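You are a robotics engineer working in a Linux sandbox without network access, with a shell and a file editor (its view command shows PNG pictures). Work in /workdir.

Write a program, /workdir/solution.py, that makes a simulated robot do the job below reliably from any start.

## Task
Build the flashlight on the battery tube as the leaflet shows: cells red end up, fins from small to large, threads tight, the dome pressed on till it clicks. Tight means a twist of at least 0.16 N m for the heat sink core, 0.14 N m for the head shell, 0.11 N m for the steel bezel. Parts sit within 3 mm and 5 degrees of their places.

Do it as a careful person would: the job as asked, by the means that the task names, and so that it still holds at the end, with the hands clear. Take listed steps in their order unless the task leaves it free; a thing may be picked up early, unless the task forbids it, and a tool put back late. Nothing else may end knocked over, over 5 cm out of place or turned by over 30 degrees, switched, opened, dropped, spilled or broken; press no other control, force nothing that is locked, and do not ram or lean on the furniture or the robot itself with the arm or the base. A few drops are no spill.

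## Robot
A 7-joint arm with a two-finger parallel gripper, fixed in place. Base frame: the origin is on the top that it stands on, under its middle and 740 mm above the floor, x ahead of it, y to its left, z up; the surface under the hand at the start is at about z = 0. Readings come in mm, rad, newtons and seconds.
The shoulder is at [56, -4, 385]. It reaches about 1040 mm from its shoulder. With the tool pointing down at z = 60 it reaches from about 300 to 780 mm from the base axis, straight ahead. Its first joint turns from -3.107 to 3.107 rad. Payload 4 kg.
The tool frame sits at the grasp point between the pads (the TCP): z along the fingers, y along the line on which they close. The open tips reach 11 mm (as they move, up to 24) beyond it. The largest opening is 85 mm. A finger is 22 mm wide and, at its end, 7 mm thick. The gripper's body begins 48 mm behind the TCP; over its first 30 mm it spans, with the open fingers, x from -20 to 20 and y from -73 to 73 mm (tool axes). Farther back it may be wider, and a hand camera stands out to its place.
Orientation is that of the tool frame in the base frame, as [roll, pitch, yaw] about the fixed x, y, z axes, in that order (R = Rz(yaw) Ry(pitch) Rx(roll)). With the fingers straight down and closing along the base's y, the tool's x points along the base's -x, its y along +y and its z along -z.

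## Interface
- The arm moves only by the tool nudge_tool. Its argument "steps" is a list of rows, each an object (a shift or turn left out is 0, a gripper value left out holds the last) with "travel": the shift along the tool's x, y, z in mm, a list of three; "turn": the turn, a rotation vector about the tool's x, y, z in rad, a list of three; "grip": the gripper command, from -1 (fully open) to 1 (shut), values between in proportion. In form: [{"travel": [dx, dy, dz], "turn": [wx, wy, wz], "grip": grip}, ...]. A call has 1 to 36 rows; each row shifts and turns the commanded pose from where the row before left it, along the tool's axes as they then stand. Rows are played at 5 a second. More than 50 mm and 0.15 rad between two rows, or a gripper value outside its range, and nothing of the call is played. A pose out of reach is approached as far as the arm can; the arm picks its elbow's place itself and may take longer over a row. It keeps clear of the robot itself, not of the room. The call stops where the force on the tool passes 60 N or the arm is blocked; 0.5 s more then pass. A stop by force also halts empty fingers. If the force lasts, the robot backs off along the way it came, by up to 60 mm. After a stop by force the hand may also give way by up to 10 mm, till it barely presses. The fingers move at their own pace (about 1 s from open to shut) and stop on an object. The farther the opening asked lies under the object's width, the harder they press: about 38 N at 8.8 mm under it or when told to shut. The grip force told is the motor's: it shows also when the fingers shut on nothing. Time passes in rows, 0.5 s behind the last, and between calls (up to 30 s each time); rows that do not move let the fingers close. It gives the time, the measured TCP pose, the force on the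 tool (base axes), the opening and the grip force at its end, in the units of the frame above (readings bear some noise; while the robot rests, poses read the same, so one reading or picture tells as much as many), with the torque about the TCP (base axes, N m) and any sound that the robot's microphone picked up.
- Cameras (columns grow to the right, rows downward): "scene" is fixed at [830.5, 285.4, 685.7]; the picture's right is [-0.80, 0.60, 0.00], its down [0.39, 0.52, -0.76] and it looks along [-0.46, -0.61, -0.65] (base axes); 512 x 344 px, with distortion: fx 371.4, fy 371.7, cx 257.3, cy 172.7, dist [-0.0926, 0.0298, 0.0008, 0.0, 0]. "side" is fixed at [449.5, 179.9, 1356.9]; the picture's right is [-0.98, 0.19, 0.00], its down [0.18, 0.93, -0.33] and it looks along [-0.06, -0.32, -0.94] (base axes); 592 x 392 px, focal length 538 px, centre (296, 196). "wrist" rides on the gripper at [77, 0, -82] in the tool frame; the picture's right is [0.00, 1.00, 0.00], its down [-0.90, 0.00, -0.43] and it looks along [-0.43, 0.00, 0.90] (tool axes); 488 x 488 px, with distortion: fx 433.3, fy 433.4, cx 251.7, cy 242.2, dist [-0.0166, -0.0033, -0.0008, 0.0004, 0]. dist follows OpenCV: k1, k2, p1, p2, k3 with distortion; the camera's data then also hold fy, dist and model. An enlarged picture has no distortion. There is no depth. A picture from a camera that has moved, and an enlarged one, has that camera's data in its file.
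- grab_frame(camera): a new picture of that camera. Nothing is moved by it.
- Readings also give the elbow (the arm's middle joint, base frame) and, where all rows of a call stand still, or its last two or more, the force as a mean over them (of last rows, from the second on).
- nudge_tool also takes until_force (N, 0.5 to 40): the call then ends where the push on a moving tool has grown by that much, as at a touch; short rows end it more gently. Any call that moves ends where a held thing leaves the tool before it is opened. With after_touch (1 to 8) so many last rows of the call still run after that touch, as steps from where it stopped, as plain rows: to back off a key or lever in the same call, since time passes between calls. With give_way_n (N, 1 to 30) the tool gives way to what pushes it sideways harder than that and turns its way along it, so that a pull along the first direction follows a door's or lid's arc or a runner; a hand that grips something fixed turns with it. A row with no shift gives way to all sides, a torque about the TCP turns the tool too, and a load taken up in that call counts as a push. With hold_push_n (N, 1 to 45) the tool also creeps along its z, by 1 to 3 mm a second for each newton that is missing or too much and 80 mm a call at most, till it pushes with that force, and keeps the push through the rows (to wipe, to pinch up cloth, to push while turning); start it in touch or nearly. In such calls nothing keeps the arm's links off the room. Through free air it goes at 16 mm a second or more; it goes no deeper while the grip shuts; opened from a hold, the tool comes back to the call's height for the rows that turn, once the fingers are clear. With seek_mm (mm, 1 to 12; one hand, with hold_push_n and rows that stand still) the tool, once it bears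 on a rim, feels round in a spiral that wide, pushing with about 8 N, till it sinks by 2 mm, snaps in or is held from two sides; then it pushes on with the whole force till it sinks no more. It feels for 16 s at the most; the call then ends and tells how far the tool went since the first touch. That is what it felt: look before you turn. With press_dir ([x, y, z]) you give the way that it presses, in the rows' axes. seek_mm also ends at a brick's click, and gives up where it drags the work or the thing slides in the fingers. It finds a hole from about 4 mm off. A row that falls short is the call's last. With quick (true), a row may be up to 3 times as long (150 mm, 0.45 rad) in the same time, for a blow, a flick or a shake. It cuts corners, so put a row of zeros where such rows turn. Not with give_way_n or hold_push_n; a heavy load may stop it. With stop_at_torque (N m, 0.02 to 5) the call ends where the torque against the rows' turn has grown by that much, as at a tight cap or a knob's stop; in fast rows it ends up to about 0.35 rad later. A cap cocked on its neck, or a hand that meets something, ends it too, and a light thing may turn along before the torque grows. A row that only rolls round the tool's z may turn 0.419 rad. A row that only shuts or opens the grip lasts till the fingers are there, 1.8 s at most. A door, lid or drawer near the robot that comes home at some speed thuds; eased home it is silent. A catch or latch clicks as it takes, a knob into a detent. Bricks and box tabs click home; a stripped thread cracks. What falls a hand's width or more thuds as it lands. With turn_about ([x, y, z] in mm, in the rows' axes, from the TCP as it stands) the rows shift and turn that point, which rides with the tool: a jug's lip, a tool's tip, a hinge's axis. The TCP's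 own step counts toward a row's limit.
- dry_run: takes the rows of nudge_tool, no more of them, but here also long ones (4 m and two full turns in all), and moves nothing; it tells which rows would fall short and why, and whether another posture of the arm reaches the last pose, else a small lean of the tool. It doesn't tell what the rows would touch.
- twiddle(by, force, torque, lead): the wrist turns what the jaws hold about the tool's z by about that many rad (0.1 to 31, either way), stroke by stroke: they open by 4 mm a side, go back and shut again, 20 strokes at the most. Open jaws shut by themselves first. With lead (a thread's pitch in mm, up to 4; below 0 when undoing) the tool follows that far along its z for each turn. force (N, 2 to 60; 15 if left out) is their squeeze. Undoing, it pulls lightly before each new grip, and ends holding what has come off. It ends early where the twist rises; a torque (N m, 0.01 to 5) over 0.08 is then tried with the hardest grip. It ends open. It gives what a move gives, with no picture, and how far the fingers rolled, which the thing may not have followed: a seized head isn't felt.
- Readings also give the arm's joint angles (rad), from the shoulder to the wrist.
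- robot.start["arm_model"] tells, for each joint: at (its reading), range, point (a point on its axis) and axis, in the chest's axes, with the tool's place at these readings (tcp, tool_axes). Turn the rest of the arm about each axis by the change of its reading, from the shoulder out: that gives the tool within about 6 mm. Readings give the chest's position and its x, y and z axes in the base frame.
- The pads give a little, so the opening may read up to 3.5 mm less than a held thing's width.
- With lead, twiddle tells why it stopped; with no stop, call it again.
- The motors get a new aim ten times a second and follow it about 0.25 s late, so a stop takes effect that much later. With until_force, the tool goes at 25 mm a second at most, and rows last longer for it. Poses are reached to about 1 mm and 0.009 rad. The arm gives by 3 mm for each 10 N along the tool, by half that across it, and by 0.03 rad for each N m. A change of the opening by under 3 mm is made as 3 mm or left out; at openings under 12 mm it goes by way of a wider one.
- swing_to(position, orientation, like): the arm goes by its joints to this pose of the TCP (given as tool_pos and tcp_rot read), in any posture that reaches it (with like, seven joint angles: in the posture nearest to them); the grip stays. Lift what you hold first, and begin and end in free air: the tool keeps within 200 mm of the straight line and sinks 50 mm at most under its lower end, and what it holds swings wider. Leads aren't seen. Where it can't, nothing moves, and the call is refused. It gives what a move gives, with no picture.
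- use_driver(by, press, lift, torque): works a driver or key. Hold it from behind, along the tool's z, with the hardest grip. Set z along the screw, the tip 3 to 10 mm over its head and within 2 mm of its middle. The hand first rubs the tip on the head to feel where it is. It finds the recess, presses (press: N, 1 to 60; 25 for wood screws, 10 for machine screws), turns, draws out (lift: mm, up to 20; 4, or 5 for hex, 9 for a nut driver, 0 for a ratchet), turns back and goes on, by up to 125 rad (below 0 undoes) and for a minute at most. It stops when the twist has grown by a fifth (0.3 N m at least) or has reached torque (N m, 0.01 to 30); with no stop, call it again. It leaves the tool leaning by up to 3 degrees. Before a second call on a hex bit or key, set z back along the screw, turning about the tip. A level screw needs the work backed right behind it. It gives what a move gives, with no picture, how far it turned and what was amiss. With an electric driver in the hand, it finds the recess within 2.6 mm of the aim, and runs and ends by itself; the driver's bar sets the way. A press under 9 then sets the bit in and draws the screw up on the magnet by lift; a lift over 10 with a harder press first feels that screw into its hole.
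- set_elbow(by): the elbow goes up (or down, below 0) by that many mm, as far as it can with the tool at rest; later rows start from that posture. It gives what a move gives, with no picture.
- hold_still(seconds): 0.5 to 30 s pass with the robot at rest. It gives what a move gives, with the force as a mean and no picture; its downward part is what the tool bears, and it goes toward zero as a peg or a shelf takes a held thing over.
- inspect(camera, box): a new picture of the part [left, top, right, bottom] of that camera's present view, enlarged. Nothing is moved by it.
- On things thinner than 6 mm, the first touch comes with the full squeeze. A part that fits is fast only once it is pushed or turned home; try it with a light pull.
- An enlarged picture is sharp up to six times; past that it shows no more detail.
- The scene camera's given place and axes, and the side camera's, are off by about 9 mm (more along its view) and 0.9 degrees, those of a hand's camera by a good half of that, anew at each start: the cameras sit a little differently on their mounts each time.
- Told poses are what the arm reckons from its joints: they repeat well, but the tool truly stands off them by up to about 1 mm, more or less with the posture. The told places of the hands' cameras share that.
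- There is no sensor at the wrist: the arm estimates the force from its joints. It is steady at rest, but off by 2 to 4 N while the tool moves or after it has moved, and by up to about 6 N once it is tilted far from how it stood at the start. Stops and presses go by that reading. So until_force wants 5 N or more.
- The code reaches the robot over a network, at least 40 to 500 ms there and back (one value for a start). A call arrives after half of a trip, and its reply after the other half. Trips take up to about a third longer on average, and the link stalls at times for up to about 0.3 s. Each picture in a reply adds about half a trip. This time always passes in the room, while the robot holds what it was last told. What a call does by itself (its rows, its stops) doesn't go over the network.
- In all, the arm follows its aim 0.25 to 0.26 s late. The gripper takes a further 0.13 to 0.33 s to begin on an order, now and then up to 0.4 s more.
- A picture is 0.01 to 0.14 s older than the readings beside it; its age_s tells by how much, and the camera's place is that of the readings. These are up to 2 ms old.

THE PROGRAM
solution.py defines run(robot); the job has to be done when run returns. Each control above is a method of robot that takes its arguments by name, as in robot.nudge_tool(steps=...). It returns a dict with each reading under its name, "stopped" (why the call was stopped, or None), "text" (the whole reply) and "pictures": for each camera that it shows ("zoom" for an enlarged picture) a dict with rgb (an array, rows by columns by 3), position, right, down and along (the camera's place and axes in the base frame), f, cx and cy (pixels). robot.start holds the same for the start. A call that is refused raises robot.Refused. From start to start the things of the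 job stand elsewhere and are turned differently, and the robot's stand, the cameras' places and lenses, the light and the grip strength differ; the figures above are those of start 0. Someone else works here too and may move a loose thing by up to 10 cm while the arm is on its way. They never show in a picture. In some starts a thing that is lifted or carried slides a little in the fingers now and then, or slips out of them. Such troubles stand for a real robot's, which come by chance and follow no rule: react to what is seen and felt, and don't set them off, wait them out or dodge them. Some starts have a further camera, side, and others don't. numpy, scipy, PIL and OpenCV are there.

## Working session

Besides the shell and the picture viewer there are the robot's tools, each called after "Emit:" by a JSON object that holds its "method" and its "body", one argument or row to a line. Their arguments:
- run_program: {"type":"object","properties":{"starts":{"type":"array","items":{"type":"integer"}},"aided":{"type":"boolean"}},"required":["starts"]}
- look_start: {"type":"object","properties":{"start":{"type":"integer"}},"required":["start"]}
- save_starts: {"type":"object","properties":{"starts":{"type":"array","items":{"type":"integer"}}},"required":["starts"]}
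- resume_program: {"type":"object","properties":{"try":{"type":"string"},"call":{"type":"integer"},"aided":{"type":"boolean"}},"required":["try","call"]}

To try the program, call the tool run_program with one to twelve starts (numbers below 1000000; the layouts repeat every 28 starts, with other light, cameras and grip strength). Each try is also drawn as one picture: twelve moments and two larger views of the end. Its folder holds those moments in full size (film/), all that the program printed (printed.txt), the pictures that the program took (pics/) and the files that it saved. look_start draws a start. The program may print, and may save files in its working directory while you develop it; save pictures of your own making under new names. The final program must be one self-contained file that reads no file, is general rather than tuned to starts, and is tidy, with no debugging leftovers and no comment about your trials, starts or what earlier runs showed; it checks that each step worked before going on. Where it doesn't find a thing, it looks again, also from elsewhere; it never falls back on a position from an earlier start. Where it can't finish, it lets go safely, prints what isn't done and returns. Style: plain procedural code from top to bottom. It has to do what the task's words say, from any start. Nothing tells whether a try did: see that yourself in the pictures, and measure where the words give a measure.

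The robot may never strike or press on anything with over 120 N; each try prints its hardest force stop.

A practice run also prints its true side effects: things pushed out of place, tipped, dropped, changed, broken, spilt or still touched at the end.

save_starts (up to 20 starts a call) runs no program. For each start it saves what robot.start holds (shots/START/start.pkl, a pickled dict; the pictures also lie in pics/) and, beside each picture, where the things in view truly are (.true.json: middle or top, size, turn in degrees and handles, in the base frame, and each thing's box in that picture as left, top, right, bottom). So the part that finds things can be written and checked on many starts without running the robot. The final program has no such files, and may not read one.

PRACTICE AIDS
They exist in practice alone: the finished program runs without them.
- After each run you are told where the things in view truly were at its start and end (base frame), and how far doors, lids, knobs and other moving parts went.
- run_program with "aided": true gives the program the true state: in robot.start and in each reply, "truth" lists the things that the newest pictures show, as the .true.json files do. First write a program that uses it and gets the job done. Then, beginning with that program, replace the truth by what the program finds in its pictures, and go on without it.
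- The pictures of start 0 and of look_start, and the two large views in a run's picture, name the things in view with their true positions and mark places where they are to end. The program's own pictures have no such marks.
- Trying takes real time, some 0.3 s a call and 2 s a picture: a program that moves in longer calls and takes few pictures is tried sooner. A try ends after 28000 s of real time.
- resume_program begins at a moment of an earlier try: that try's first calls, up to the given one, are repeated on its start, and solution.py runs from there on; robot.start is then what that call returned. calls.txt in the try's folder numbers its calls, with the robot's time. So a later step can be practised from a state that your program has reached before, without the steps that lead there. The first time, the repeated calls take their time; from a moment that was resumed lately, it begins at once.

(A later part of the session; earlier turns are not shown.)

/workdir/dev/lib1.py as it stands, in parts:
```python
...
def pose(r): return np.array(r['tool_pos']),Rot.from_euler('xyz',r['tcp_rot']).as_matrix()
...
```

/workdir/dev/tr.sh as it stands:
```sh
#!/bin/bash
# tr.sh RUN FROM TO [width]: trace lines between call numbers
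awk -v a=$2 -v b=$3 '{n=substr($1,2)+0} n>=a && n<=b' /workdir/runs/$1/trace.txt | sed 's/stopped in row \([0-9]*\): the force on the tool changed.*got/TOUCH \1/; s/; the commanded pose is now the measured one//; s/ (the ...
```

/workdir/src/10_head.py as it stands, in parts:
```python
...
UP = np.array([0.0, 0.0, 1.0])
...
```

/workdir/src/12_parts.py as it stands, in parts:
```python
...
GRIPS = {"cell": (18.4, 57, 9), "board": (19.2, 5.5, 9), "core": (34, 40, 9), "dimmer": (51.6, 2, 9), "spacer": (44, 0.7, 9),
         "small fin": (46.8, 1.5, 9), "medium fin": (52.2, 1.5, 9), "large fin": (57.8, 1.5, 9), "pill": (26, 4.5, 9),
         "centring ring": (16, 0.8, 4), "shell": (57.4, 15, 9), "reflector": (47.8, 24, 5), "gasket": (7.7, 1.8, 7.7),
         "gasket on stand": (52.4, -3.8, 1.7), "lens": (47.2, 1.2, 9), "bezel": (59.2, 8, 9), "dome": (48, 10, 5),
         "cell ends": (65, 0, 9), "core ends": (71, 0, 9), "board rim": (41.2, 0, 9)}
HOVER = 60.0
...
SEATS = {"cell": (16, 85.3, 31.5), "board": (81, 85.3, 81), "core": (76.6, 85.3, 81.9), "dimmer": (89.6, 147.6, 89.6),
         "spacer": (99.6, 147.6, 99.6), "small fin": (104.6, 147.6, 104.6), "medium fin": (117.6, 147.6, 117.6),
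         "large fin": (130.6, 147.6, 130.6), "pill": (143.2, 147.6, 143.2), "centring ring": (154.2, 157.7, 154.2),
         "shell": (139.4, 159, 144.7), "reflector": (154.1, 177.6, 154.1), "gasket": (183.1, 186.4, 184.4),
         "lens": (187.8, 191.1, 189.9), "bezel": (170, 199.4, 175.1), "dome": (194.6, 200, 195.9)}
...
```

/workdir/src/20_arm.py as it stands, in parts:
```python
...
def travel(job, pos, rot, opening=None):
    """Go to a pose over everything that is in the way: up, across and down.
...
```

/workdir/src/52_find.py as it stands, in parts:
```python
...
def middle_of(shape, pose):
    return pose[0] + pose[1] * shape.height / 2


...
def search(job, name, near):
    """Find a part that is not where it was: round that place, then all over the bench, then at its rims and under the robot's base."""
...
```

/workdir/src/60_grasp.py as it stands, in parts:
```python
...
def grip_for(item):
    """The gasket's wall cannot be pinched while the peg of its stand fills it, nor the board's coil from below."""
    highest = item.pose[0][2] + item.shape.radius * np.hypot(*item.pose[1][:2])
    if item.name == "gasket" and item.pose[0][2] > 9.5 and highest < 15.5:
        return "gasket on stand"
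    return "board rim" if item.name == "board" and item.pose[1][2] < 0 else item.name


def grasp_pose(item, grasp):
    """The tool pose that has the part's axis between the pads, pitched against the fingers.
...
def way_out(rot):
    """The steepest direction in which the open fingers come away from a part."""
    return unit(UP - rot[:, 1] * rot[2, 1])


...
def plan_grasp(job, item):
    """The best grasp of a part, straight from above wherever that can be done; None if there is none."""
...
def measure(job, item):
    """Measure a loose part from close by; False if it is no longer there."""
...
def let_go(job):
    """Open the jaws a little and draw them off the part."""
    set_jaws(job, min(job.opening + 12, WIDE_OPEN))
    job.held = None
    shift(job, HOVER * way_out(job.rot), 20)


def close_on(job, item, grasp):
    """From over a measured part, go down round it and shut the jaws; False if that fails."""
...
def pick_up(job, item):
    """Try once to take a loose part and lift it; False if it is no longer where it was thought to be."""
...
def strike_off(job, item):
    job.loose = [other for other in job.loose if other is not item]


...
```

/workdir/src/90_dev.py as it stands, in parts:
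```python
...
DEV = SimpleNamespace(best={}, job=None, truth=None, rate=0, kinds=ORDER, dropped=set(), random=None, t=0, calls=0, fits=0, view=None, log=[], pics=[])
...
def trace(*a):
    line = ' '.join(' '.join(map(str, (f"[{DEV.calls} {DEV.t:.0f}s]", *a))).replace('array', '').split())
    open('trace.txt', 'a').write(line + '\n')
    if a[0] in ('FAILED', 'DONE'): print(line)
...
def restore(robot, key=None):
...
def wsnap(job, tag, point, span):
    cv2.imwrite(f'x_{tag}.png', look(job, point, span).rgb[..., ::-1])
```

```bash
cd /workdir; dev/tr.sh 054_start66 370 560 190 | grep -v "lined up\|\] posture" | head -70; echo; grep -n "force on the tool pass\|passed\|! " runs/054_start47/trace.txt | grep -v "None \[\]\|snap" | cut -c1-250; grep -n "! " runs/054_start77/trace.txt | grep -v "None \[\]\|snap" | cut -c1-250
```

```text
[373 724s] examine pill 0.52 [671. -0. 9.] -> [670. -1. 8.] [0.01 0. 1. ] 0.91 0.94
[376 731s] measure pill 0.91 0.96 0.9
[376 731s] grasp pill ([669.95, -0.42, 0. ], [0., 0., 1.]) [ 0. 3.14 0. 44. ] None
[380 739s] closed 26.0 26 [-0.05 -0.18 -0.05]
[384 744s] in hand pill [0.1 0.21 0.01] [ 0.01 -0. -1. ] 0.78 0.41
[387 751s] lowered pill False [ 0.64 -0.17 0.29] 0.2878499561383876
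[390 754s] seat pill [ 0.6 -0.11 1.12] [ 0.01 -0. 1. ] 0.85 0.88
[390 754s] ---- checkpoint 13 centring ring cpu 41
[393 758s] measure centring ring 0.9 1.0 0.4
[393 758s] grasp centring ring ([729.82, 281.77, 14. ], [0., 0., 1.]) [ 0. 3.14 0. 34. ] None
[397 766s] closed 15.6 16 [0.38 0.23 0.95]
[398 767s] ! nudge_tool stopped in row 3: the held thing left the tool [] [-0.5, 1.1, 2.0]
[399 768s] search centring ring [730.5 281.6 47.3]
[411 785s] examine centring ring 0.22 [557. 261. 8.] -> [556. 261. 9.] [0.07 0.11 0.99] 0.38 0.89
[442 830s] examine centring ring 0.22 [728. 287. 16.] -> [728. 286. 11.] [0. 0.21 0.98] 0.4 0.7
[450 841s] examine centring ring 0.18 [556. 182. 6.] -> [556. 183. 10.] [-0.1 -0.01 0.99] 0.35 0.9
[475 889s] refused it found no way there; nothing moved
[488 908s] examine centring ring 0.14 [114. 237. 24.] -> [111. 237. -3.] [ 0.17 -0.1 0.98] 0.16 0.82
[523 968s] examine centring ring 0.3 [ 317. -127. 2.] -> [ 321. -124. 3.] [ 0.02 -0.01 1. ] 0.03 0.0
[527 974s] examine centring ring 0.29 [ 604. -135. 2.] -> [ 605. -127. 1.] [ 0.03 -0.04 1. ] 0.07 0.0
[535 987s] examine centring ring 0.11 [-65. 296. 8.] -> [-55. 297. 2.] [-0.17 -0. 0.99] 0.11 0.21
[544 1007s] examine centring ring 0.09 [810. 209. 12.] -> [811. 209. 6.] [0.14 0.07 0.99] 0.25 0.94
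[544 1007s] FAILED RuntimeError: the centring ring was not found

55:[206 433s] ! twiddle the twist at the wrist rose to the torque asked for [] [0.0, 1.0, 0.8]
147:[427 885s] ! twiddle the twist at the wrist rose to the torque asked for [] [-0.5, -0.8, -0.3]
169:[481 976s] ! nudge_tool stopped in row 3: the held thing left the tool; the commanded pose is now the measured one [] [0.8, -0.1, 2.1]
179:[509 1018s] ! nudge_tool stopped in row 3: the held thing left the tool; the commanded pose is now the measured one [] [-0.3, -0.7, 0.7]
183:[519 1032s] ! nudge_tool stopped in row 1: the force on the tool passed its limit at 101 N (the readings are from after the stop); the commanded pose is now the measured one [] [1.9, -1.6, 4.1]
189:[528 1045s] ! nudge_tool stopped in row 4: the held thing left the tool; the commanded pose is now the measured one [] [0.2, -0.6, 0.3]
195:[551 1084s] ! nudge_tool stopped in row 5: the held thing left the tool; the commanded pose is now the measured one [] [1.2, -1.0, 0.0]
202:[576 1126s] ! nudge_tool stopped in row 4: the held thing left the tool; the commanded pose is now the measured one [] [2.5, -1.3, 0.7]
238:[676 1415s] ! twiddle the twist at the wrist rose to the torque asked for [] [1.2, -0.4, 1.1]
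21:[115 190s] ! nudge_tool stopped in row 5: the held thing left the tool; the commanded pose is now the measured one [] [-0.2, 0.8, -1.0]
66:[255 491s] ! twiddle the twist at the wrist rose to the torque asked for [] [0.7, 1.2, -0.3]
135:[418 756s] ! nudge_tool stopped in row 4: the held thing left the tool; the commanded pose is now the measured one [] [0.2, 3.0, -1.6]
167:[487 951s] ! twiddle the twist at the wrist rose to the torque asked for [] [1.0, 2.5, -2.2]
183:[523 1005s] ! nudge_tool stopped in row 3: the held thing left the tool; the commanded pose is now the measured one [] [0.5, 1.2, -1.5]
187:[533 1019s] ! nudge_tool stopped in row 1: the force on the tool passed its limit at 60 N (the readings are from after the stop); the commanded pose is now the measured one [] [0.7, -0.1, 0.7]
211:[588 1191s] ! twiddle the twist at the wrist rose to the torque asked for [] [0.0, 0.9, -2.1]
```

```bash
cd /workdir; dev/tr.sh 054_start47 470 600 200; echo; dev/tr.sh 054_start77 510 545 200; sed -n '515,521p' runs/054_start47/log.txt | cut -c1-260;  sed -n '529,535p' runs/054_start77/log.txt | cut -c1-260; cat dev/fits.py
```

```text
[470 958s] seat reflector [0.27 0.01 0.04] [-0. 0. 1.] 0.73 0.73
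[470 958s] ---- checkpoint 16 gasket cpu 43
[476 968s] measure gasket 0.86 1.0 0.6
[476 968s] grasp gasket ([333.07, 134.64, 11. ], [0., 0., 1.]) [ 0.01 3.14 0. 70.4 ] None
[480 974s] closed 52.1 52.4 [ 0.63 -0.14 0.38]
[481 976s] ! nudge_tool stopped in row 3: the held thing left the tool [] [0.8, -0.1, 2.1]
[481 976s] whisked [ 3.76 -11.29 13.25] 50.5 stopped in row 3: the held thing left the tool
[487 985s] measure gasket 0.77 1.0 11.4
[487 985s] measure gasket 0.81 1.0 12.0
[487 985s] search gasket [337.11 122.65 17.82]
[497 997s] examine gasket 0.37 [334. 134. 16.] -> [333. 134. 15.] [-0.02 0. 1. ] 0.84 1.0
[500 1004s] posture True [ 0.18 0.01 0.25 0.01 -0.93 0.07 0.92] 9
[504 1010s] measure gasket 0.87 1.0 0.5
[504 1010s] grasp gasket ([333.3 , 134.13, 11. ], [0., 0., 1.]) [ 3.16 3.67 0. 70.4 ] None
[508 1016s] closed 52.4 52.4 [-0.5 0.77 0.78]
[509 1018s] ! nudge_tool stopped in row 3: the held thing left the tool [] [-0.3, -0.7, 0.7]
[509 1018s] whisked [ 16.8 -13.46 12.35] 50.5 stopped in row 3: the held thing left the tool
[515 1026s] measure gasket 0.85 1.0 1.2
[515 1026s] grasp gasket ([350.04, 121.54, 13.08], [ 0.19, -0.15, 0.97]) [ 1.36 4.71 0. 15.7 ] None
[519 1032s] ! nudge_tool stopped in row 1: the force on the tool passed its limit at 101 N [] [1.9, -1.6, 4.1]
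[519 1032s] closed 0.0 7.7 [ 1.41 -0.19 2.82]
[520 1034s] missed None [-0.19 0.31 1.82]
[523 1037s] measure gasket 0.85 1.0 3.7
[523 1037s] grasp gasket ([347.67, 118.88, 12.88], [ 0.17, -0.17, 0.97]) [ 2.98 5.24 -0.12 15.7 ] None
[527 1044s] closed 5.7 7.7 [-0.61 -0.9 0.79]
[528 1045s] ! nudge_tool stopped in row 4: the held thing left the tool [] [0.2, -0.6, 0.3]
[529 1047s] search gasket [329.9 116.7 58.6]
[539 1059s] examine gasket 0.44 [348. 114. 16.] -> [348. 114. 16.] [ 0.12 -0.19 0.97] 0.84 0.99
[546 1076s] measure gasket 0.86 1.0 0.8
[546 1076s] grasp gasket ([346.95, 114.82, 12.68], [ 0.12, -0.19, 0.97]) [ 3.15 2.36 0.12 15.7 ] None
[550 1083s] closed 5.7 7.7 [-0.17 -0.06 0.01]
[551 1084s] ! nudge_tool stopped in row 5: the held thing left the tool [] [1.2, -1.0, 0.0]
[552 1087s] search gasket [372.1 104.4 51.3]
[563 1101s] examine gasket 0.46 [344. 117. 16.] -> [344. 117. 16.] [ 0.09 -0.22 0.97] 0.83 0.99
[567 1112s] posture True [-0.37 0.08 -0.51 -0.01 0.91 0. -0.9 ] 12
[571 1118s] measure gasket 0.86 1.0 0.9
[571 1118s] grasp gasket ([343.8 , 117.21, 12.91], [ 0.12, -0.21, 0.97]) [ 3.22 5.24 -0.12 15.7 ] None
[575 1124s] closed 5.7 7.7 [-0.17 0.54 1.03]
[576 1126s] ! nudge_tool stopped in row 4: the held thing left the tool [] [2.5, -1.3, 0.7]
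[577 1128s] search gasket [329.4 125.4 59.2]
[587 1140s] examine gasket 0.43 [329. 110. 14.] -> [329. 110. 16.] [-0.05 -0.23 0.97] 0.83 1.0
[595 1159s] measure gasket 0.84 1.0 0.7
[595 1159s] grasp gasket ([329.43, 111.06, 12.51], [-0.04, -0.23, 0.97]) [ 3.8 2.36 0.12 15.7 ] None
[599 1165s] closed 5.1 7.7 [-0.21 -0.79 0.38]

[510 988s] lowered reflector False [0.06 0.19 0.02] 0.017041105721062877
[513 991s] seat reflector [0.07 0.29 0.13] [ 0.01 -0.01 1. ] 0.71 0.71
[513 991s] ---- checkpoint 16 gasket cpu 58
[518 997s] measure gasket 0.87 1.0 0.8
[518 997s] grasp gasket ([ 185.58, -333.03, 11. ], [0., 0., 1.]) [ 0.01 2.88 0. 70.4 ] None
[522 1004s] closed 52.0 52.4 [-0.78 0.53 -0.52]
[523 1005s] ! nudge_tool stopped in row 3: the held thing left the tool [] [0.5, 1.2, -1.5]
[523 1005s] whisked [-15.37 -3.94 13.25] 51.7 stopped in row 3: the held thing left the tool
[529 1013s] measure gasket 0.86 1.0 1.5
[529 1013s] grasp gasket ([ 171.11, -336.76, 12.76], [-0.24, -0.06, 0.97]) [ 1.33 4.71 0. 15.7 ] None
[533 1019s] ! nudge_tool stopped in row 1: the force on the tool passed its limit at 60 N [] [0.7, -0.1, 0.7]
[533 1019s] closed 3.7 7.7 [-0.45 -1.8 2.87]
[539 1027s] in hand gasket [ 0.01 0.34 -0.45] [ 0.07 0. -1. ] 0.39 0.87
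[539 1027s] in hand gasket [ 2.12 1.87 -3.74] [ 0.04 -0.11 -0.99] 0.73 0.91
[539 1027s] in hand gasket [ 1.72 2.3 -2.76] [ 0.04 -0.13 -0.99] 0.76 0.93
[540 1029s] lined up gasket [ 0.06 -0.03 9.93] [ 0. -0. 1.]
[541 1032s] lowered gasket False [0.26 0.17 0.13] -1.173263803900312
[544 1035s] seat gasket [-0.47 1.19 1.66] [-0.01 0.07 1. ] 0.81 0.99
[544 1035s] ---- checkpoint 17 lens cpu 59
518 nudge_tool {'steps': 3, 'until_force': 8} | time=1031.2 tool_pos=[338.2, 130.6, 43.4] force=[0.1, -0.6, 1.1] ft_torque=[0.16, -0.02, -0.16] gripper_width=15.7 stopped=None
519 nudge_tool {'steps': 1} | time=1032.5 tool_pos=[339.4, 130.8, 46.5] force=[1.9, -1.6, 4.1] ft_torque=[0.24, 0.04, -0.14] gripper_width=0.0 stopped=stopped in row 1: the force on the tool passed its limit at 101 N (the readings are from after the stop); the
520 nudge_tool {'steps': 1} | time=1033.6 tool_pos=[337.8, 131.3, 45.5] force=[1.2, -1.3, 0.7] ft_torque=[0.27, 0.08, -0.12] gripper_width=15.9 stopped=None
521 nudge_tool {'steps': 4} | time=1035.1 tool_pos=[349.7, 121.8, 103.8] force=[-0.3, -1.4, 0.9] ft_torque=[0.27, -0.01, -0.26] gripper_width=15.9 stopped=None
522 nudge_tool {'steps': 4} | time=1036.9 tool_pos=[345.5, 117.1, 104.4] force=[0.9, 0.0, 1.9] ft_torque=[0.08, 0.09, -0.15] gripper_width=15.9 stopped=None
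523 inspect {'camera': 'wrist', 'box': [212, 120, 408, 316]} | time=None tool_pos=None force=None ft_torque=None gripper_width=None stopped=None
524 nudge_tool {'steps': 1} | time=1038.1 tool_pos=[339.1, 115.2, 89.4] force=[0.5, -0.9, 0.5] ft_torque=[0.21, 0.05, -0.11] gripper_width=15.9 stopped=None
532 nudge_tool {'steps': 3, 'until_force': 8} | time=1017.5 tool_pos=[185.1, -333.2, 43.6] force=[1.0, 1.3, -1.9] ft_torque=[-0.26, 0.08, -0.04] gripper_width=16.0 stopped=None
533 nudge_tool {'steps': 1} | time=1018.6 tool_pos=[185.5, -334.6, 46.2] force=[0.7, -0.1, 0.7] ft_torque=[-0.54, 0.16, -0.22] gripper_width=3.7 stopped=stopped in row 1: the force on the tool passed its limit at 60 N (the readings are from after the stop); th
534 nudge_tool {'steps': 7} | time=1020.7 tool_pos=[185.9, -332.2, 94.9] force=[0.0, 1.6, -1.9] ft_torque=[-0.25, -0.1, -0.25] gripper_width=3.7 stopped=None
535 nudge_tool {'steps': 7} | time=1022.8 tool_pos=[338.3, -308.8, 215.6] force=[-1.3, 1.2, -0.9] ft_torque=[-0.15, -0.23, 0.0] gripper_width=3.7 stopped=None
536 nudge_tool {'steps': 6} | time=1024.8 tool_pos=[400.6, -248.9, 359.2] force=[0.4, 1.5, -1.3] ft_torque=[-0.22, 0.04, -0.08] gripper_width=3.7 stopped=None
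537 swing_to {} | time=1026.0 tool_pos=[402.2, -250.3, 357.8] force=[-0.9, 1.9, -1.5] ft_torque=[-0.37, -0.2, -0.08] gripper_width=3.7 stopped=None
538 nudge_tool {'steps': 3} | time=1027.2 tool_pos=[401.8, -250.9, 237.4] force=[0.1, 1.8, -0.2] ft_torque=[-0.23, 0.08, 0.03] gripper_width=3.7 stopped=None
"""fits.py RUN [call numbers or names...]: overlays of saved fits -> dev/a.png"""
from d import *
def tiles(run,sel,size=300,raw=False):
    out=[]
    for f in sorted(glob.glob(f'/workdir/runs/{run}/fit_*.pkl')):
        n=int(f[-8:-4]); name,v,prior,fit,sol=ld(f)
        if sel and not any((s.isdigit() and int(s)==n) or s==name or ('-' in s and int(s.split('-')[0])<=n<=int(s.split('-')[1])) for s in sel): continue
        sh=SHAPES[name]; im=overlay(v,sh,fit.pose,[(SHAPES[a],p) for a,p in sol],size=size)
        if raw: out.append(overlay(v,sh,fit.pose,size=size,col=None))
        cv2.putText(im,f'{run[-3:]} {n} {name[:8]} {fit.edges:.2f} {fit.paint:.2f}',(3,14),0,0.48,(255,255,0),1,cv2.LINE_AA); out.append(im)
    return out
def sheet_out(T,cols=5):
    T=T+[np.zeros_like(T[0])]*(-len(T)%cols if len(T)>cols else 0)
    cv2.imwrite('/workdir/dev/a.png',np.vstack([np.hstack(T[i:i+cols]) for i in range(0,len(T),cols)])[...,::-1])
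if __name__=='__main__':
    a=sys.argv[1:]; raw='-r' in a; a=[x for x in a if x!='-r']; size=300
    if a[0].startswith('-s'): size=int(a.pop(0)[2:])
    T=[]
    for part in ' '.join(a).split(' + '):
        p=[x.replace('_',' ') if i else x for i,x in enumerate(part.split())]; T+=tiles(p[0],p[1:],size,raw)
    sheet_out(T,1500//size)
```

```bash
cd /workdir; dev/py dev/fits.py -s330 054_start66 393 441 442 + 054_start47 515 + 054_start77 529; ls runs/054_start66/fit_04[34]* runs/054_start47/fit_05[01]* runs/054_start77/fit_05[23]*
```

```text
runs/054_start47/fit_0504.pkl
runs/054_start47/fit_0515.pkl
runs/054_start66/fit_0442.pkl
runs/054_start77/fit_0529.pkl
runs/054_start77/fit_0539.pkl
```

```bash
cd /workdir; dev/py dev/fits.py -r -s370 054_start66 393 442 + 054_start47 515 523 546 + 054_start77 529; ls runs/054_start66/survey*; grep -h "passed its limit" runs/0[4-5]*/trace.txt | cut -c1-110 | tail -40 | awk '{print $1,$16,$17,$18,$19}' | tr '\n' ';'
```

```text
runs/054_start66/survey_368.pkl
runs/054_start66/survey_404.pkl
runs/054_start66/survey_435.pkl
runs/054_start66/survey_458.pkl
runs/054_start66/survey_484.pkl
runs/054_start66/survey_517.pkl
runs/054_start66/survey_74.pkl
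[681 limit at 60 N;[488 limit at 60 N;[519 limit at 101 N;[533 limit at 60 N;
```

View /workdir/dev/a.png

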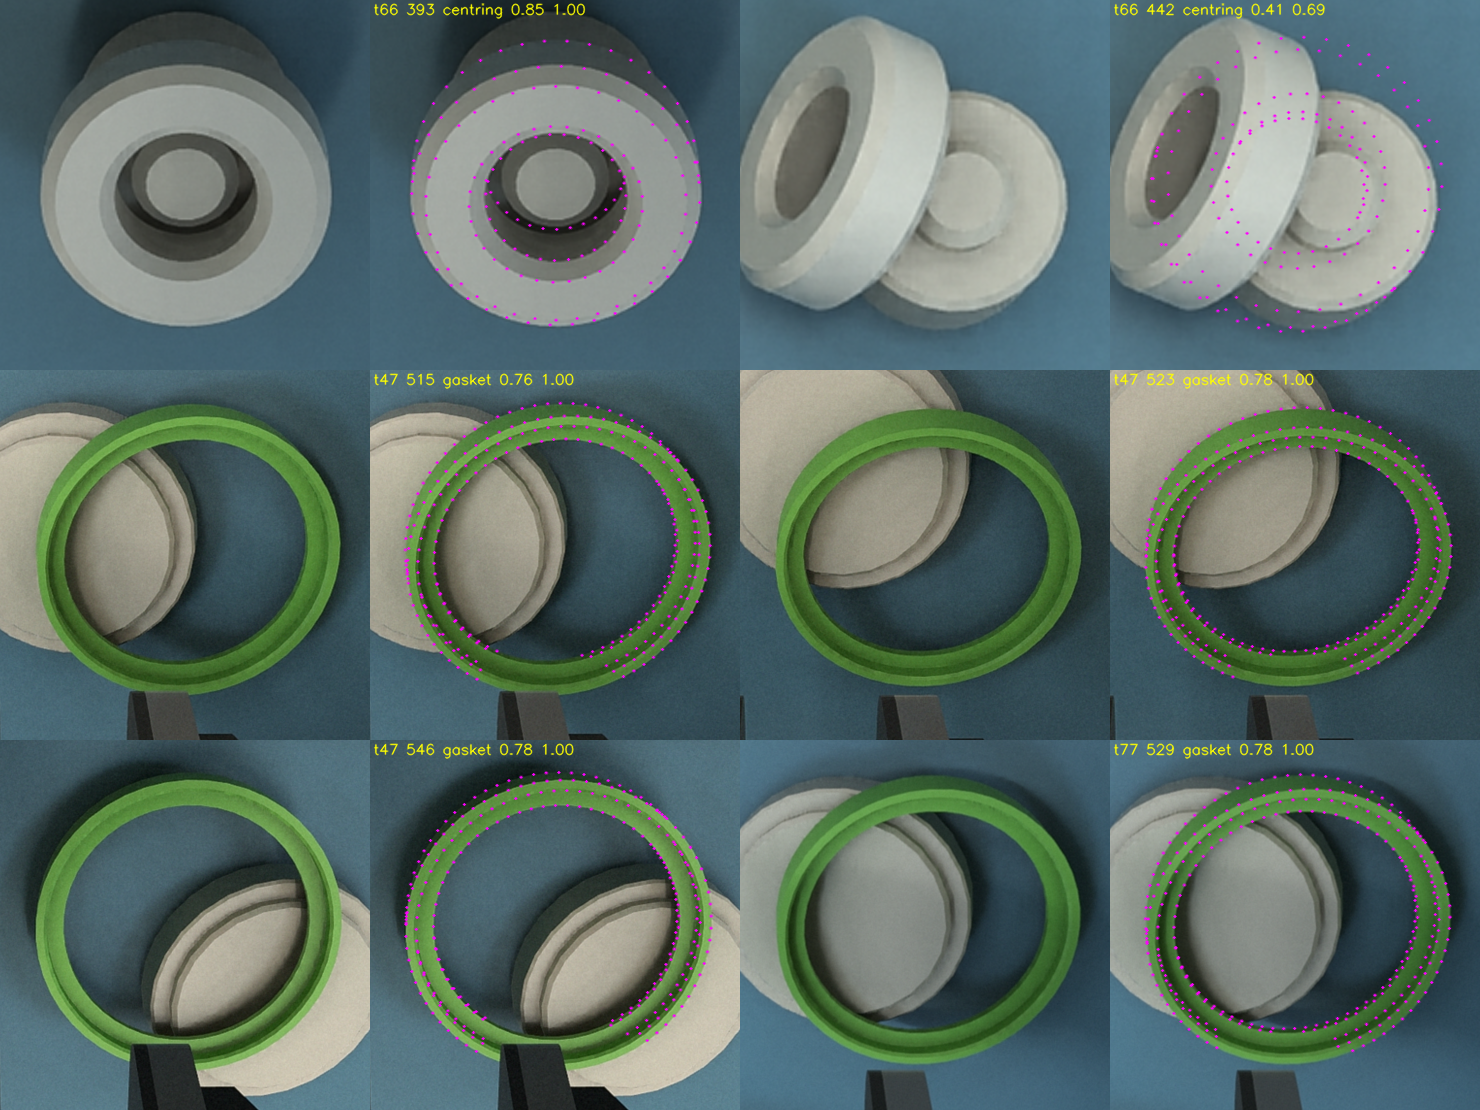

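```bash
cd /workdir; cat > dev/v.py <<'E'
import glob,re
for f in sorted(glob.glob('/workdir/runs/0[3-5]*/trace.txt')):
    L=open(f).read().splitlines()
    for i,l in enumerate(L):
        if '] grasp gasket' in l and ' 70.4' not in l and ' 60.4' not in l:
            nums=re.findall(r'-?\d+\.\d*',l.split('gasket')[1])
            nxt=[]
            for m in L[i+1:i+7]:
                if 'grasp' in m or 'lined up' in m or 'search' in m or 'measure' in m: break
                if 'limit at' in m: nxt.append('FORCE'+m.split('limit at')[1][:5])
                elif 'closed' in m: nxt.append('c='+m.split('closed')[1].split()[0])
                elif 'left the tool' in m: nxt.append('LEFT')
                elif 'missed' in m: nxt.append('missed')
                elif 'in hand' in m: last=m.split('gasket')[1].split(']')[0]+']'; nxt=[n for n in nxt if n[0]!='h']+['h'+last.replace(' [','[').replace('[ ','[')]
            print(f.split('/')[3].replace('_start','/'),'z',nums[2],'az',nums[5],'yaw',nums[7],'p',nums[8],*nxt)
E
dev/py dev/v.py > dev/g.txt; wc -l dev/g.txt; awk '{k=$7; n[k]++; if(/FORCE/) f[k]++; if(/LEFT/) l[k]++} END{for(k in n) print k,n[k],f[k]+0,l[k]+0}' dev/g.txt | sort -n | tr '\n' ';'; echo; grep "FORCE\|LEFT\|missed" dev/g.txt; echo; tail -32 dev/g.txt | grep -v "FORCE\|LEFT\|missed"
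```

```text
116 dev/g.txt
0. 5 0 0;0.26 3 0 0;0.52 1 0 0;1.05 2 0 0;1.31 2 0 0;1.83 1 0 0;2.09 4 0 0;2.36 8 0 0;2.62 6 0 0;2.88 1 0 0;3.14 21 0 0;3.4 2 0 0;3.67 2 0 0;3.93 1 0 0;4.19 7 0 1;4.71 28 0 3;4.97 3 0 0;5.24 13 0 1;5.76 1 0 0;6.02 5 0 1;
036/13 z 12.99 az 0.97 yaw 6.02 p -0.38 c=1.4 missed
036/13 z 16.84 az 0.94 yaw 1.83 p 0.24 c=1.1 missed
036/13 z 16.86 az 0.93 yaw 2.36 p 0.38 c=0.4 missed
038/22 z 12.9 az 0.97 yaw 6.02 p 0. c=5.5 LEFT
039/25 z 13.1 az 0.97 yaw 3.14 p 0. c=0.0 missed
039/25 z 12.87 az 0.97 yaw 2.62 p 0. c=0.0 missed
039/25 z 12.45 az 0.97 yaw 4.19 p 0.12 c=6.0 LEFT
040/21 z 12.66 az 0.97 yaw 4.71 p 0. c=4.0 LEFT
044/28 z 12.49 az 0.97 yaw 4.71 p 0. c=0.0 missed
052/40 z 12.67 az 0.97 yaw 5.24 p -0.24 c=4.5 LEFT
052/44 z 12.73 az 0.97 yaw 4.71 p 0. c=6.9 LEFT
052/56 z 12.86 az 0.97 yaw 4.71 p 0. c=3.6 LEFT
053/39 z 12.94 az 0.97 yaw 4.71 p 0. c=0.0 missed
053/72 z 13.16 az 0.97 yaw 0. p 0. c=0.0 missed
053/76 z 13.12 az 0.97 yaw 3.14 p 0. c=0.0 missed
054/41 z 13.3 az 0.97 yaw 3.14 p 0. c=0.0 missed
054/43 z 13.01 az 0.97 yaw 4.71 p 0. c=0.0 missed
054/45 z 12.85 az 0.97 yaw 2.09 p 0.24 c=1.3 missed
054/45 z 12.95 az 0.97 yaw 2.62 p 0.38 c=1.6 missed
054/73 z 13.15 az 0.97 yaw 5.24 p -0.38 c=1.5 missed
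054/73 z 6. az 1. yaw 0.26 p -0.38 c=1.5 missed

053/76 z 12.65 az 0.97 yaw 4.71 p 0.
053/76 z 12.62 az 0.97 yaw 4.19 p 0.12 c=5.6 h[-0.05 0. -0.2 ]
053/76 z 0. az 1. yaw 3.14 p 0. c=6.7 h[-0.49 0.36 -0.21]
054/33 z 13.38 az 0.97 yaw 2.09 p 0. c=3.6 h[0.38 1.61 1.88]
054/33 z 6. az 1. yaw 2.09 p 0. c=7.2 h[0.2 0. 0.16]
054/41 z 12.73 az 0.97 yaw 4.71 p 0. c=4.5 h[0.6 1.82 -2.02]
054/41 z 0. az 1. yaw 3.14 p 0. c=7.3 h[-0.03 0. 0.08]
054/43 z 12.77 az 0.97 yaw 5.24 p -0.12 c=5.6 h[-0.85 0.82 0.01]
054/45 z 12.42 az 0.97 yaw 5.24 p -0.38 c=4.3 h[4.85 1.17 -1.75]
054/45 z 0. az 1. yaw 3.14 p 0. c=4.3 h[1.89 1.69 -0.67]
054/47 z 13.08 az 0.97 yaw 4.71 p 0.
054/47 z 12.88 az 0.97 yaw 5.24 p -0.12 c=5.7
054/47 z 12.68 az 0.97 yaw 2.36 p 0.12 c=5.7
054/47 z 12.91 az 0.97 yaw 5.24 p -0.12 c=5.7
054/47 z 12.51 az 0.97 yaw 2.36 p 0.12 c=5.1 h[1.08 0.99 1.03]
054/51 z 13.1 az 0.97 yaw 3.4 p 0.12 c=5.5 h[-0.19 1.04 -0.67]
054/58 z 13.4 az 0.97 yaw 1.31 p 0. c=3.7 h[1.22 1.26 0.04]
054/73 z 12.94 az 0.97 yaw 4.71 p -0.38 c=3.3
054/73 z 11.94 az 0.98 yaw 3.67 p 0.56 c=4.4
054/73 z 11. az 1. yaw 5.76 p 0.38
054/73 z 6. az 1. yaw 6.02 p -0.38 c=4.1
054/73 z 6. az 1. yaw 0.26 p -0.38 c=4.4 h[4.49 1.44 -1.91]
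054/73 z 0. az 1. yaw 3.14 p 0. c=6.7 h[0.05 0.34 -0.27]
054/77 z 12.76 az 0.97 yaw 4.71 p 0.
054/82 z 12.82 az 0.97 yaw 4.71 p 0. c=4.3 h[0.15 1.25 -0.74]
054/83 z 13. az 0.97 yaw 4.71 p 0. c=3.9 h[0.9 2.16 -0.95]
```

```bash
cd /workdir; cat dev/build.sh; cat exp/drag.py | head -30; grep -n "" runs/054_start47/calls.txt | sed -n '468,473p' | cut -c1-120
cat > exp/pinch.py <<'E'
def run(robot):
    job = restore(robot); DEV.job = job; job.seat = job.tube + SEATS['gasket'][0] * UP
    try:
        for trial in range(30):
            item = [i for i in job.loose if i.name == 'gasket'][0]
            if grip_for(item) != 'gasket':
                if not pick_up(job, item):
                    strike_off(job, item); search(job, 'gasket', middle_of(item.shape, item.pose))
                continue
            h, sq = [(1.8, 7.7), (0.3, 7.7), (-1.0, 7.7), (1.8, 4.7), (0.3, 4.7), (-1.0, 4.7)][trial % 6]
            GRIPS['gasket'] = (7.7, h, sq); job.misses = []
            grasp = plan_grasp(job, item); pos, rot = grasp_pose(item, grasp)
            travel(job, pos + HOVER * way_out(rot), rot, grasp.opening)
            if not measure(job, item):
                strike_off(job, item); search(job, 'gasket', middle_of(item.shape, item.pose)); continue
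            ok = close_on(job, item, grasp)
            trace('TRIAL', h, sq, 'z', round(item.pose[0][2], 1), 'az', round(item.pose[1][2], 2), np.round([grasp.cost, grasp.yaw, grasp.pitch], 2), ok, job.opening)
            if ok: let_go(job)
            item.views = []
    except Exception:
        trace('FAILED', traceback.format_exc()[-400:])
E
dev/build.sh exp/pinch.py 054_start47:16
```

```text
#!/bin/bash
# build.sh [experiment.py [RUN:K ...]]
cd /workdir && cat src/[0-9]*.py > solution.py
if [ -n "$1" ]; then
  exp=$1; shift
  for s in "$@"; do echo "STATES['$s'] = '$(base64 -w0 runs/${s%:*}/state_$(printf %02d ${s#*:}).bin)'" >> solution.py; done
  [ "$exp" != "-" ] && cat $exp >> solution.py
fi
PYTHONDONTWRITEBYTECODE=1 python3 -c "import solution" && wc -l solution.py
def build(job):
    job.seat = job.tube + 81 * UP
    for name in ['centring ring', 'dimmer', 'board', 'pill', 'lens', 'spacer']:
        fetch(job, name, None); stand_up(job)
        item = job.loose[-1]; before = item.pose[0].copy()
        drag_clear(job, item)
        strike_off(job, item)
        search(job, name, item.pose[0]); trace('MOVED', name, job.loose[-1].pose[0] - before)
468:468 959.7 s nudge_tool
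469:469 961.4 s nudge_tool
470:470 964.2 s nudge_tool
471:471 966.6 s swing_to
472:472 967.7 s nudge_tool
473:473 967.9 s inspect
1963 solution.py
```

```bash
cd /workdir; sed -n '464,468p' runs/054_start47/calls.txt
```

```text
464 954.4 s nudge_tool
465 956.3 s nudge_tool
466 957.8 s nudge_tool
467 958.0 s inspect
468 959.7 s nudge_tool
```

Emit:
{"method": "resume_program", "body": {
  "try": "054_start47",
  "call": 467
}}

```text
start 47: the program ran to its end; ended at 1281 s after 245 calls; force stops 0; side effects: none; picture: runs/055_start47/film.png
truly, at the start (base frame, mm): yellow cell middle [384.0, 396.0, 38.0], turned -84.0 degrees; yellow cell middle [462.0, 334.0, 33.0], turned -172.0 degrees; yellow cell middle [469.0, 289.0, 33.0], turned 171.0 degrees; driver board middle [230.0, 431.0, 11.0], turned 65.0 degrees; dimmer ring middle [342.0, 757.0, 5.0], turned -150.0 degrees; spacer ring middle [251.0, 649.0, 17.0], turned -90.0 degrees; small copper fin middle [333.0, 565.0, 18.0], turned -90.0 degrees; spacer ring middle [333.0, 649.0, 17.0], turned -90.0 degrees; medium copper fin middle [415.0, 565.0, 18.0], turned -90.0 degrees; spacer ring middle [415.0, 649.0, 17.0], turned -90.0 degrees; large copper fin middle [251.0, 565.0, 18.0], turned -90.0 degrees; led pill middle [323.0, 283.0, 7.0], turned 96.0 degrees; centring ring middle [333.0, 219.0, 17.0], turned -90.0 degrees; reflector middle [223.0, -54.0, 16.0], turned -152.0 degrees; glow gasket middle [333.0, 135.0, 15.0], turned -90.0 degrees; domed lens middle [251.0, 135.0, 19.0], turned -90.0 degrees
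truly, at the end (base frame, mm): yellow cell middle [283.0, 356.0, 49.0], turned -84.0 degrees; yellow cell middle [273.0, 338.0, 49.0], turned -162.0 degrees; yellow cell middle [264.0, 356.0, 49.0], turned -172.0 degrees; driver board middle [273.0, 350.0, 88.0], turned 57.0 degrees; dimmer ring middle [273.0, 350.0, 95.0], turned -143.0 degrees; spacer ring middle [273.0, 349.0, 115.0], turned -102.0 degrees; small copper fin middle [273.0, 350.0, 109.0], turned -92.0 degrees; spacer ring middle [273.0, 350.0, 128.0], turned -97.0 degrees; medium copper fin middle [273.0, 350.0, 122.0], turned -86.0 degrees; spacer ring middle [273.0, 350.0, 103.0], turned -90.0 degrees; large copper fin middle [273.0, 349.0, 135.0], turned -100.0 degrees; led pill middle [273.0, 350.0, 150.0], turned 113.0 degrees; reflector middle [272.0, 350.0, 170.0], turned -64.0 degrees; glow gasket middle [333.0, 130.0, 15.0], turned -90.0 degrees; domed lens middle [251.0, 134.0, 19.0], turned -90.0 degrees; heat sink core middle [273.0, 350.0, 112.0], turned 164.0 degrees
```

```bash
cd /workdir; grep "TRIAL\|FAILED\|whisked\|limit" runs/055_start47/trace.txt | cut -c1-150
```

```text
[11 962s] whisked [ 4.41 -10.65 14.05] 50.8 stopped in row 3: the held thing left the tool; the commanded pose is now the measured one
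[21 978s] TRIAL 0.3 7.7 z 13.0 az 0.97 [ 4.77 5.15 -0.12] True 5.7
[29 988s] TRIAL -1.0 7.7 z 12.8 az 0.97 [11.9 5.24 -0.12] True 5.9
[39 1002s] TRIAL 1.8 4.7 z 12.8 az 0.97 [ 2.86 5.5 -0.12] False 15.9
[46 1012s] TRIAL 0.3 4.7 z 12.5 az 0.98 [ 8.01 4.8 -0.12] True 5.7
[54 1024s] TRIAL -1.0 4.7 z 12.4 az 0.98 [14.4 5.24 -0.12] True 5.7
[62 1035s] TRIAL 1.8 7.7 z 12.1 az 0.98 [ 5. 5.32 -0.12] True 5.1
[70 1045s] TRIAL 0.3 7.7 z 11.9 az 0.98 [11.16 5.15 -0.12] True 5.7
[78 1056s] TRIAL -1.0 7.7 z 11.8 az 0.98 [16.88 5.24 -0.12] False 18.1
[85 1065s] TRIAL 1.8 4.7 z 11.8 az 0.98 [ 7.14 5.24 -0.12] True 5.9
[93 1076s] TRIAL 0.3 4.7 z 11.9 az 0.98 [12.73 5.24 -0.12] True 5.9
[101 1087s] TRIAL -1.0 4.7 z 11.9 az 0.98 [16.64 5.24 -0.12] True 5.9
[109 1098s] TRIAL 1.8 7.7 z 12.0 az 0.98 [ 7.01 5.24 -0.12] True 5.7
[117 1108s] TRIAL 0.3 7.7 z 11.9 az 0.98 [11.75 5.24 -0.12] True 5.9
[125 1119s] TRIAL -1.0 7.7 z 11.9 az 0.98 [16.51 5.24 -0.12] True 5.7
[133 1130s] TRIAL 1.8 4.7 z 11.9 az 0.98 [ 6.65 5.41 -0.12] True 5.9
[141 1141s] TRIAL 0.3 4.7 z 12.0 az 0.98 [12.04 5.24 -0.12] True 5.7
[149 1153s] TRIAL -1.0 4.7 z 12.0 az 0.98 [16.18 5.32 -0.12] True 5.7
[157 1164s] TRIAL 1.8 7.7 z 11.9 az 0.98 [ 6.06 5.32 -0.12] True 5.1
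[166 1176s] TRIAL 0.3 7.7 z 12.2 az 0.98 [12. 5.32 -0.12] True 5.9
[174 1187s] TRIAL -1.0 7.7 z 11.7 az 0.98 [16.01 5.32 -0.12] False 18.1
[181 1196s] TRIAL 1.8 4.7 z 11.5 az 0.98 [ 8.55 5.24 -0.12] True 5.7
[189 1207s] TRIAL 0.3 4.7 z 11.6 az 0.98 [14.57 5.24 -0.12] True 5.7
[197 1218s] TRIAL -1.0 4.7 z 11.6 az 0.98 [19.21 5.15 -0.12] False 18.1
[204 1227s] TRIAL 1.8 7.7 z 11.5 az 0.98 [ 8.85 5.24 -0.12] True 5.9
[212 1238s] TRIAL 0.3 7.7 z 11.6 az 0.98 [14.53 5.24 -0.12] True 5.9
[220 1249s] TRIAL -1.0 7.7 z 11.4 az 0.98 [18.81 5.24 -0.12] False 18.1
[227 1258s] TRIAL 1.8 4.7 z 11.7 az 0.98 [ 9.26 5.24 -0.12] True 5.1
[235 1269s] TRIAL 0.3 4.7 z 11.6 az 0.98 [13.66 5.24 -0.12] True 5.9
[243 1280s] TRIAL -1.0 4.7 z 11.6 az 0.98 [18.67 5.24 -0.12] False 18.1
```

```bash
cd /workdir; grep "checkpoint 16" runs/054_start77/trace.txt; grep " 99[01]\.[0-9] s" runs/054_start77/calls.txt
cat > exp/pinch.py <<'E'
def run(robot):
    job = restore(robot); DEV.job = job; job.seat = job.tube + SEATS['gasket'][0] * UP
    try:
        for trial in range(33):
            item = [i for i in job.loose if i.name == 'gasket'][0]
            if grip_for(item) != 'gasket':
                if not pick_up(job, item):
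                    strike_off(job, item); search(job, 'gasket', middle_of(item.shape, item.pose))
                continue
            h, sq = [(0.3, 4.7), (1.8, 4.7), (-1.0, 4.7), (3.0, 4.7), (0.3, 7.7), (-1.0, 7.7), (1.8, 7.7), (3.0, 7.7)][(trial - 1) % 8]
            GRIPS['gasket'] = (7.7, h, sq); job.misses = []
            grasp = SimpleNamespace(grip='gasket', yaw=4.71, pitch=0, roll=0, side=None, opening=15.7, cost=0); pos, rot = grasp_pose(item, grasp)
            travel(job, pos + HOVER * way_out(rot), rot, grasp.opening)
            if not measure(job, item):
                strike_off(job, item); search(job, 'gasket', middle_of(item.shape, item.pose)); continue
            ok = close_on(job, item, grasp)
            trace('TRIAL', h, sq, item.pose[0].round(1), 'az', round(item.pose[1][2], 3), np.round([grasp.cost, grasp.yaw, grasp.pitch], 2), ok, job.opening)
            if ok:
                if trial < 9: wsnap(job, f'{trial:02d}', job.pos + 24 * job.rot[:, 2], 50)
                let_go(job)
            item.views = []
    except Exception:
        trace('FAILED', traceback.format_exc()[-400:])
E
dev/build.sh exp/pinch.py 054_start77:16
```

```text
[513 991s] ---- checkpoint 16 gasket cpu 58
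509 990.6 s nudge_tool
510 990.7 s inspect
1965 solution.py
```

Emit:
{"method": "resume_program", "body": {
  "try": "054_start77",
  "call": 510
}}

```text
start 77: the program ran to its end; ended at 1349 s after 293 calls; force stops 1, the hardest at 126 N; side effects: none; picture: runs/056_start77/film.png
truly, at the start (base frame, mm): yellow cell middle [447.0, -402.0, 38.0], turned 175.0 degrees; yellow cell middle [399.0, -398.0, 38.0], turned -145.0 degrees; yellow cell middle [410.0, -457.0, 33.0], turned -77.0 degrees; driver board middle [469.0, -280.0, 11.0], turned 35.0 degrees; dimmer ring middle [824.0, -357.0, 5.0], turned 164.0 degrees; spacer ring middle [699.0, -251.0, 17.0], turned -180.0 degrees; small copper fin middle [615.0, -333.0, 18.0], turned -180.0 degrees; spacer ring middle [699.0, -333.0, 17.0], turned -180.0 degrees; medium copper fin middle [615.0, -415.0, 18.0], turned -180.0 degrees; spacer ring middle [699.0, -415.0, 17.0], turned -180.0 degrees; large copper fin middle [615.0, -251.0, 18.0], turned -180.0 degrees; led pill middle [538.0, -89.0, 7.0], turned 172.0 degrees; centring ring middle [269.0, -333.0, 17.0], turned -180.0 degrees; reflector middle [285.0, -235.0, 22.0], turned -79.0 degrees; glow gasket middle [185.0, -333.0, 15.0], turned -180.0 degrees; domed lens middle [185.0, -251.0, 19.0], turned -180.0 degrees
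truly, at the end (base frame, mm): yellow cell middle [406.0, -263.0, 49.0], turned 175.0 degrees; yellow cell middle [389.0, -274.0, 49.0], turned -148.0 degrees; yellow cell middle [407.0, -283.0, 49.0], turned -62.0 degrees; driver board middle [401.0, -273.0, 88.0], turned 21.0 degrees; dimmer ring middle [400.0, -273.0, 95.0], turned 169.0 degrees; spacer ring middle [400.0, -273.0, 115.0], turned 153.0 degrees; small copper fin middle [400.0, -272.0, 109.0], turned 175.0 degrees; spacer ring middle [400.0, -273.0, 103.0], turned 174.0 degrees; medium copper fin middle [400.0, -272.0, 122.0], turned -177.0 degrees; spacer ring middle [400.0, -273.0, 128.0], turned 179.0 degrees; large copper fin middle [400.0, -273.0, 135.0], turned 156.0 degrees; led pill middle [509.0, -170.0, 7.0], turned 170.0 degrees; centring ring middle [399.0, -273.0, 146.0], turned -175.0 degrees; reflector middle [400.0, -273.0, 159.0], turned -24.0 degrees; glow gasket middle [154.0, -366.0, 14.0], turned 175.0 degrees; domed lens middle [186.0, -251.0, 19.0], turned -180.0 degrees
```

```bash
cd /workdir; grep "TRIAL\|FAILED\|whisked\|limit" runs/056_start77/trace.txt | cut -c1-130; dev/py - <<'E'
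import cv2, numpy as np, glob
fs=sorted(glob.glob('runs/056_start77/x_*.png')); print(fs)
ims=[cv2.resize(cv2.imread(f),(370,370)) for f in fs]
while len(ims)%4: ims.append(ims[0]*0)
cv2.imwrite('dev/a.png',np.vstack([np.hstack(ims[i:i+4]) for i in range(0,len(ims),4)]))
E
```

```text
[10 1003s] whisked [-21.22 -5.3 13.35] 50.3 stopped in row 3: the held thing left the tool; the commanded pose is now the measured
[20 1017s] TRIAL 0.3 4.7 [ 164.6 -338.2 12.9] az 0.97 [0. 4.71 0. ] True 7.1
[30 1029s] TRIAL 1.8 4.7 [ 164.2 -338.8 12.7] az 0.969 [0. 4.71 0. ] True 7.5
[40 1040s] TRIAL -1.0 4.7 [ 164.9 -338.8 12.4] az 0.969 [0. 4.71 0. ] True 7.5
[50 1052s] TRIAL 3.0 4.7 [ 163.8 -339.4 12.5] az 0.97 [0. 4.71 0. ] True 4.1
[59 1064s] TRIAL 0.3 7.7 [ 162.8 -340.3 12.3] az 0.97 [0. 4.63 0. ] True 7.1
[69 1075s] TRIAL -1.0 7.7 [ 163.1 -340.9 12.2] az 0.97 [0. 4.71 0. ] False 16.0
[76 1083s] TRIAL 1.8 7.7 [ 163.1 -340.7 12.3] az 0.97 [0. 4.71 0. ] True 4.1
[85 1094s] TRIAL 3.0 7.7 [ 162.2 -342.3 12.4] az 0.971 [0. 4.71 0. ] True 4.1
[94 1104s] TRIAL 0.3 4.7 [ 160.6 -343.1 12.3] az 0.971 [0. 4.71 0. ] True 7.5
[103 1115s] ! nudge_tool stopped in row 1: the force on the tool passed its limit at 126 N (the readings are from after the stop);
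[105 1119s] TRIAL 1.8 4.7 [ 160.4 -344. 12.4] az 0.971 [0. 4.71 0. ] False 16.0
[111 1126s] TRIAL -1.0 4.7 [ 165.8 -347.4 12.7] az 0.971 [0. 4.54 0. ] True 7.1
[120 1138s] TRIAL 3.0 4.7 [ 164.7 -348.8 12.5] az 0.972 [0. 4.71 0. ] True 4.1
[128 1148s] TRIAL 0.3 7.7 [ 163.4 -350.5 12.6] az 0.971 [0. 4.71 0. ] True 7.1
[137 1158s] TRIAL -1.0 7.7 [ 163.5 -351.5 12.6] az 0.971 [0. 4.71 0. ] True 7.1
[146 1170s] TRIAL 1.8 7.7 [ 163.7 -351.7 12.6] az 0.971 [0. 4.71 0. ] True 3.7
[154 1180s] TRIAL 3.0 7.7 [ 162.9 -353.2 12.4] az 0.972 [0. 4.71 0. ] True 3.7
[162 1189s] TRIAL 0.3 4.7 [ 161.8 -355.3 12.5] az 0.973 [0. 4.71 0. ] True 7.1
[171 1201s] TRIAL 1.8 4.7 [ 161.8 -355.5 12.4] az 0.974 [0. 4.71 0. ] True 3.7
[179 1211s] TRIAL -1.0 4.7 [ 160.9 -358.9 12.3] az 0.974 [0. 4.63 0. ] True 7.1
[188 1222s] TRIAL 3.0 4.7 [ 161.6 -358.7 12.3] az 0.974 [0. 4.71 0. ] True 4.1
[196 1232s] TRIAL 0.3 7.7 [ 161.3 -360.6 11.9] az 0.976 [0. 4.71 0. ] True 7.5
[205 1243s] TRIAL -1.0 7.7 [ 161. -360.4 12.2] az 0.975 [0. 4.71 0. ] True 7.1
[214 1254s] TRIAL 1.8 7.7 [ 160.9 -360.9 12.1] az 0.975 [0. 4.71 0. ] True 6.1
[222 1264s] TRIAL 3.0 7.7 [ 158.6 -358.7 12.1] az 0.976 [0. 4.8 0. ] True 4.4
[230 1274s] TRIAL 0.3 4.7 [ 158. -360.9 12. ] az 0.977 [0. 4.71 0. ] True 7.1
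[239 1285s] TRIAL 1.8 4.7 [ 158.4 -361.9 12.2] az 0.976 [0. 4.71 0. ] True 7.1
[247 1295s] TRIAL -1.0 4.7 [ 155.2 -359.4 12.1] az 0.977 [0. 4.8 0. ] True 6.8
[255 1305s] TRIAL 3.0 4.7 [ 155.1 -359.9 12. ] az 0.978 [0. 4.71 0. ] True 4.4
[263 1315s] TRIAL 0.3 7.7 [ 154. -361. 12.] az 0.977 [0. 4.63 0. ] True 7.5
[272 1326s] TRIAL -1.0 7.7 [ 153.8 -361.6 11.9] az 0.977 [0. 4.71 0. ] True 7.1
[281 1336s] TRIAL 1.8 7.7 [ 153.6 -361.5 12. ] az 0.978 [0. 4.71 0. ] True 5.4
[291 1349s] TRIAL 3.0 7.7 [ 155.7 -364.6 11.8] az 0.979 [0. 4.71 0. ] False 16.0
['runs/056_start77/x_01.png', 'runs/056_start77/x_02.png', 'runs/056_start77/x_03.png', 'runs/056_start77/x_04.png', 'runs/056_start77/x_05.png', 'runs/056_start77/x_07.png', 'runs/056_start77/x_08.png']
```

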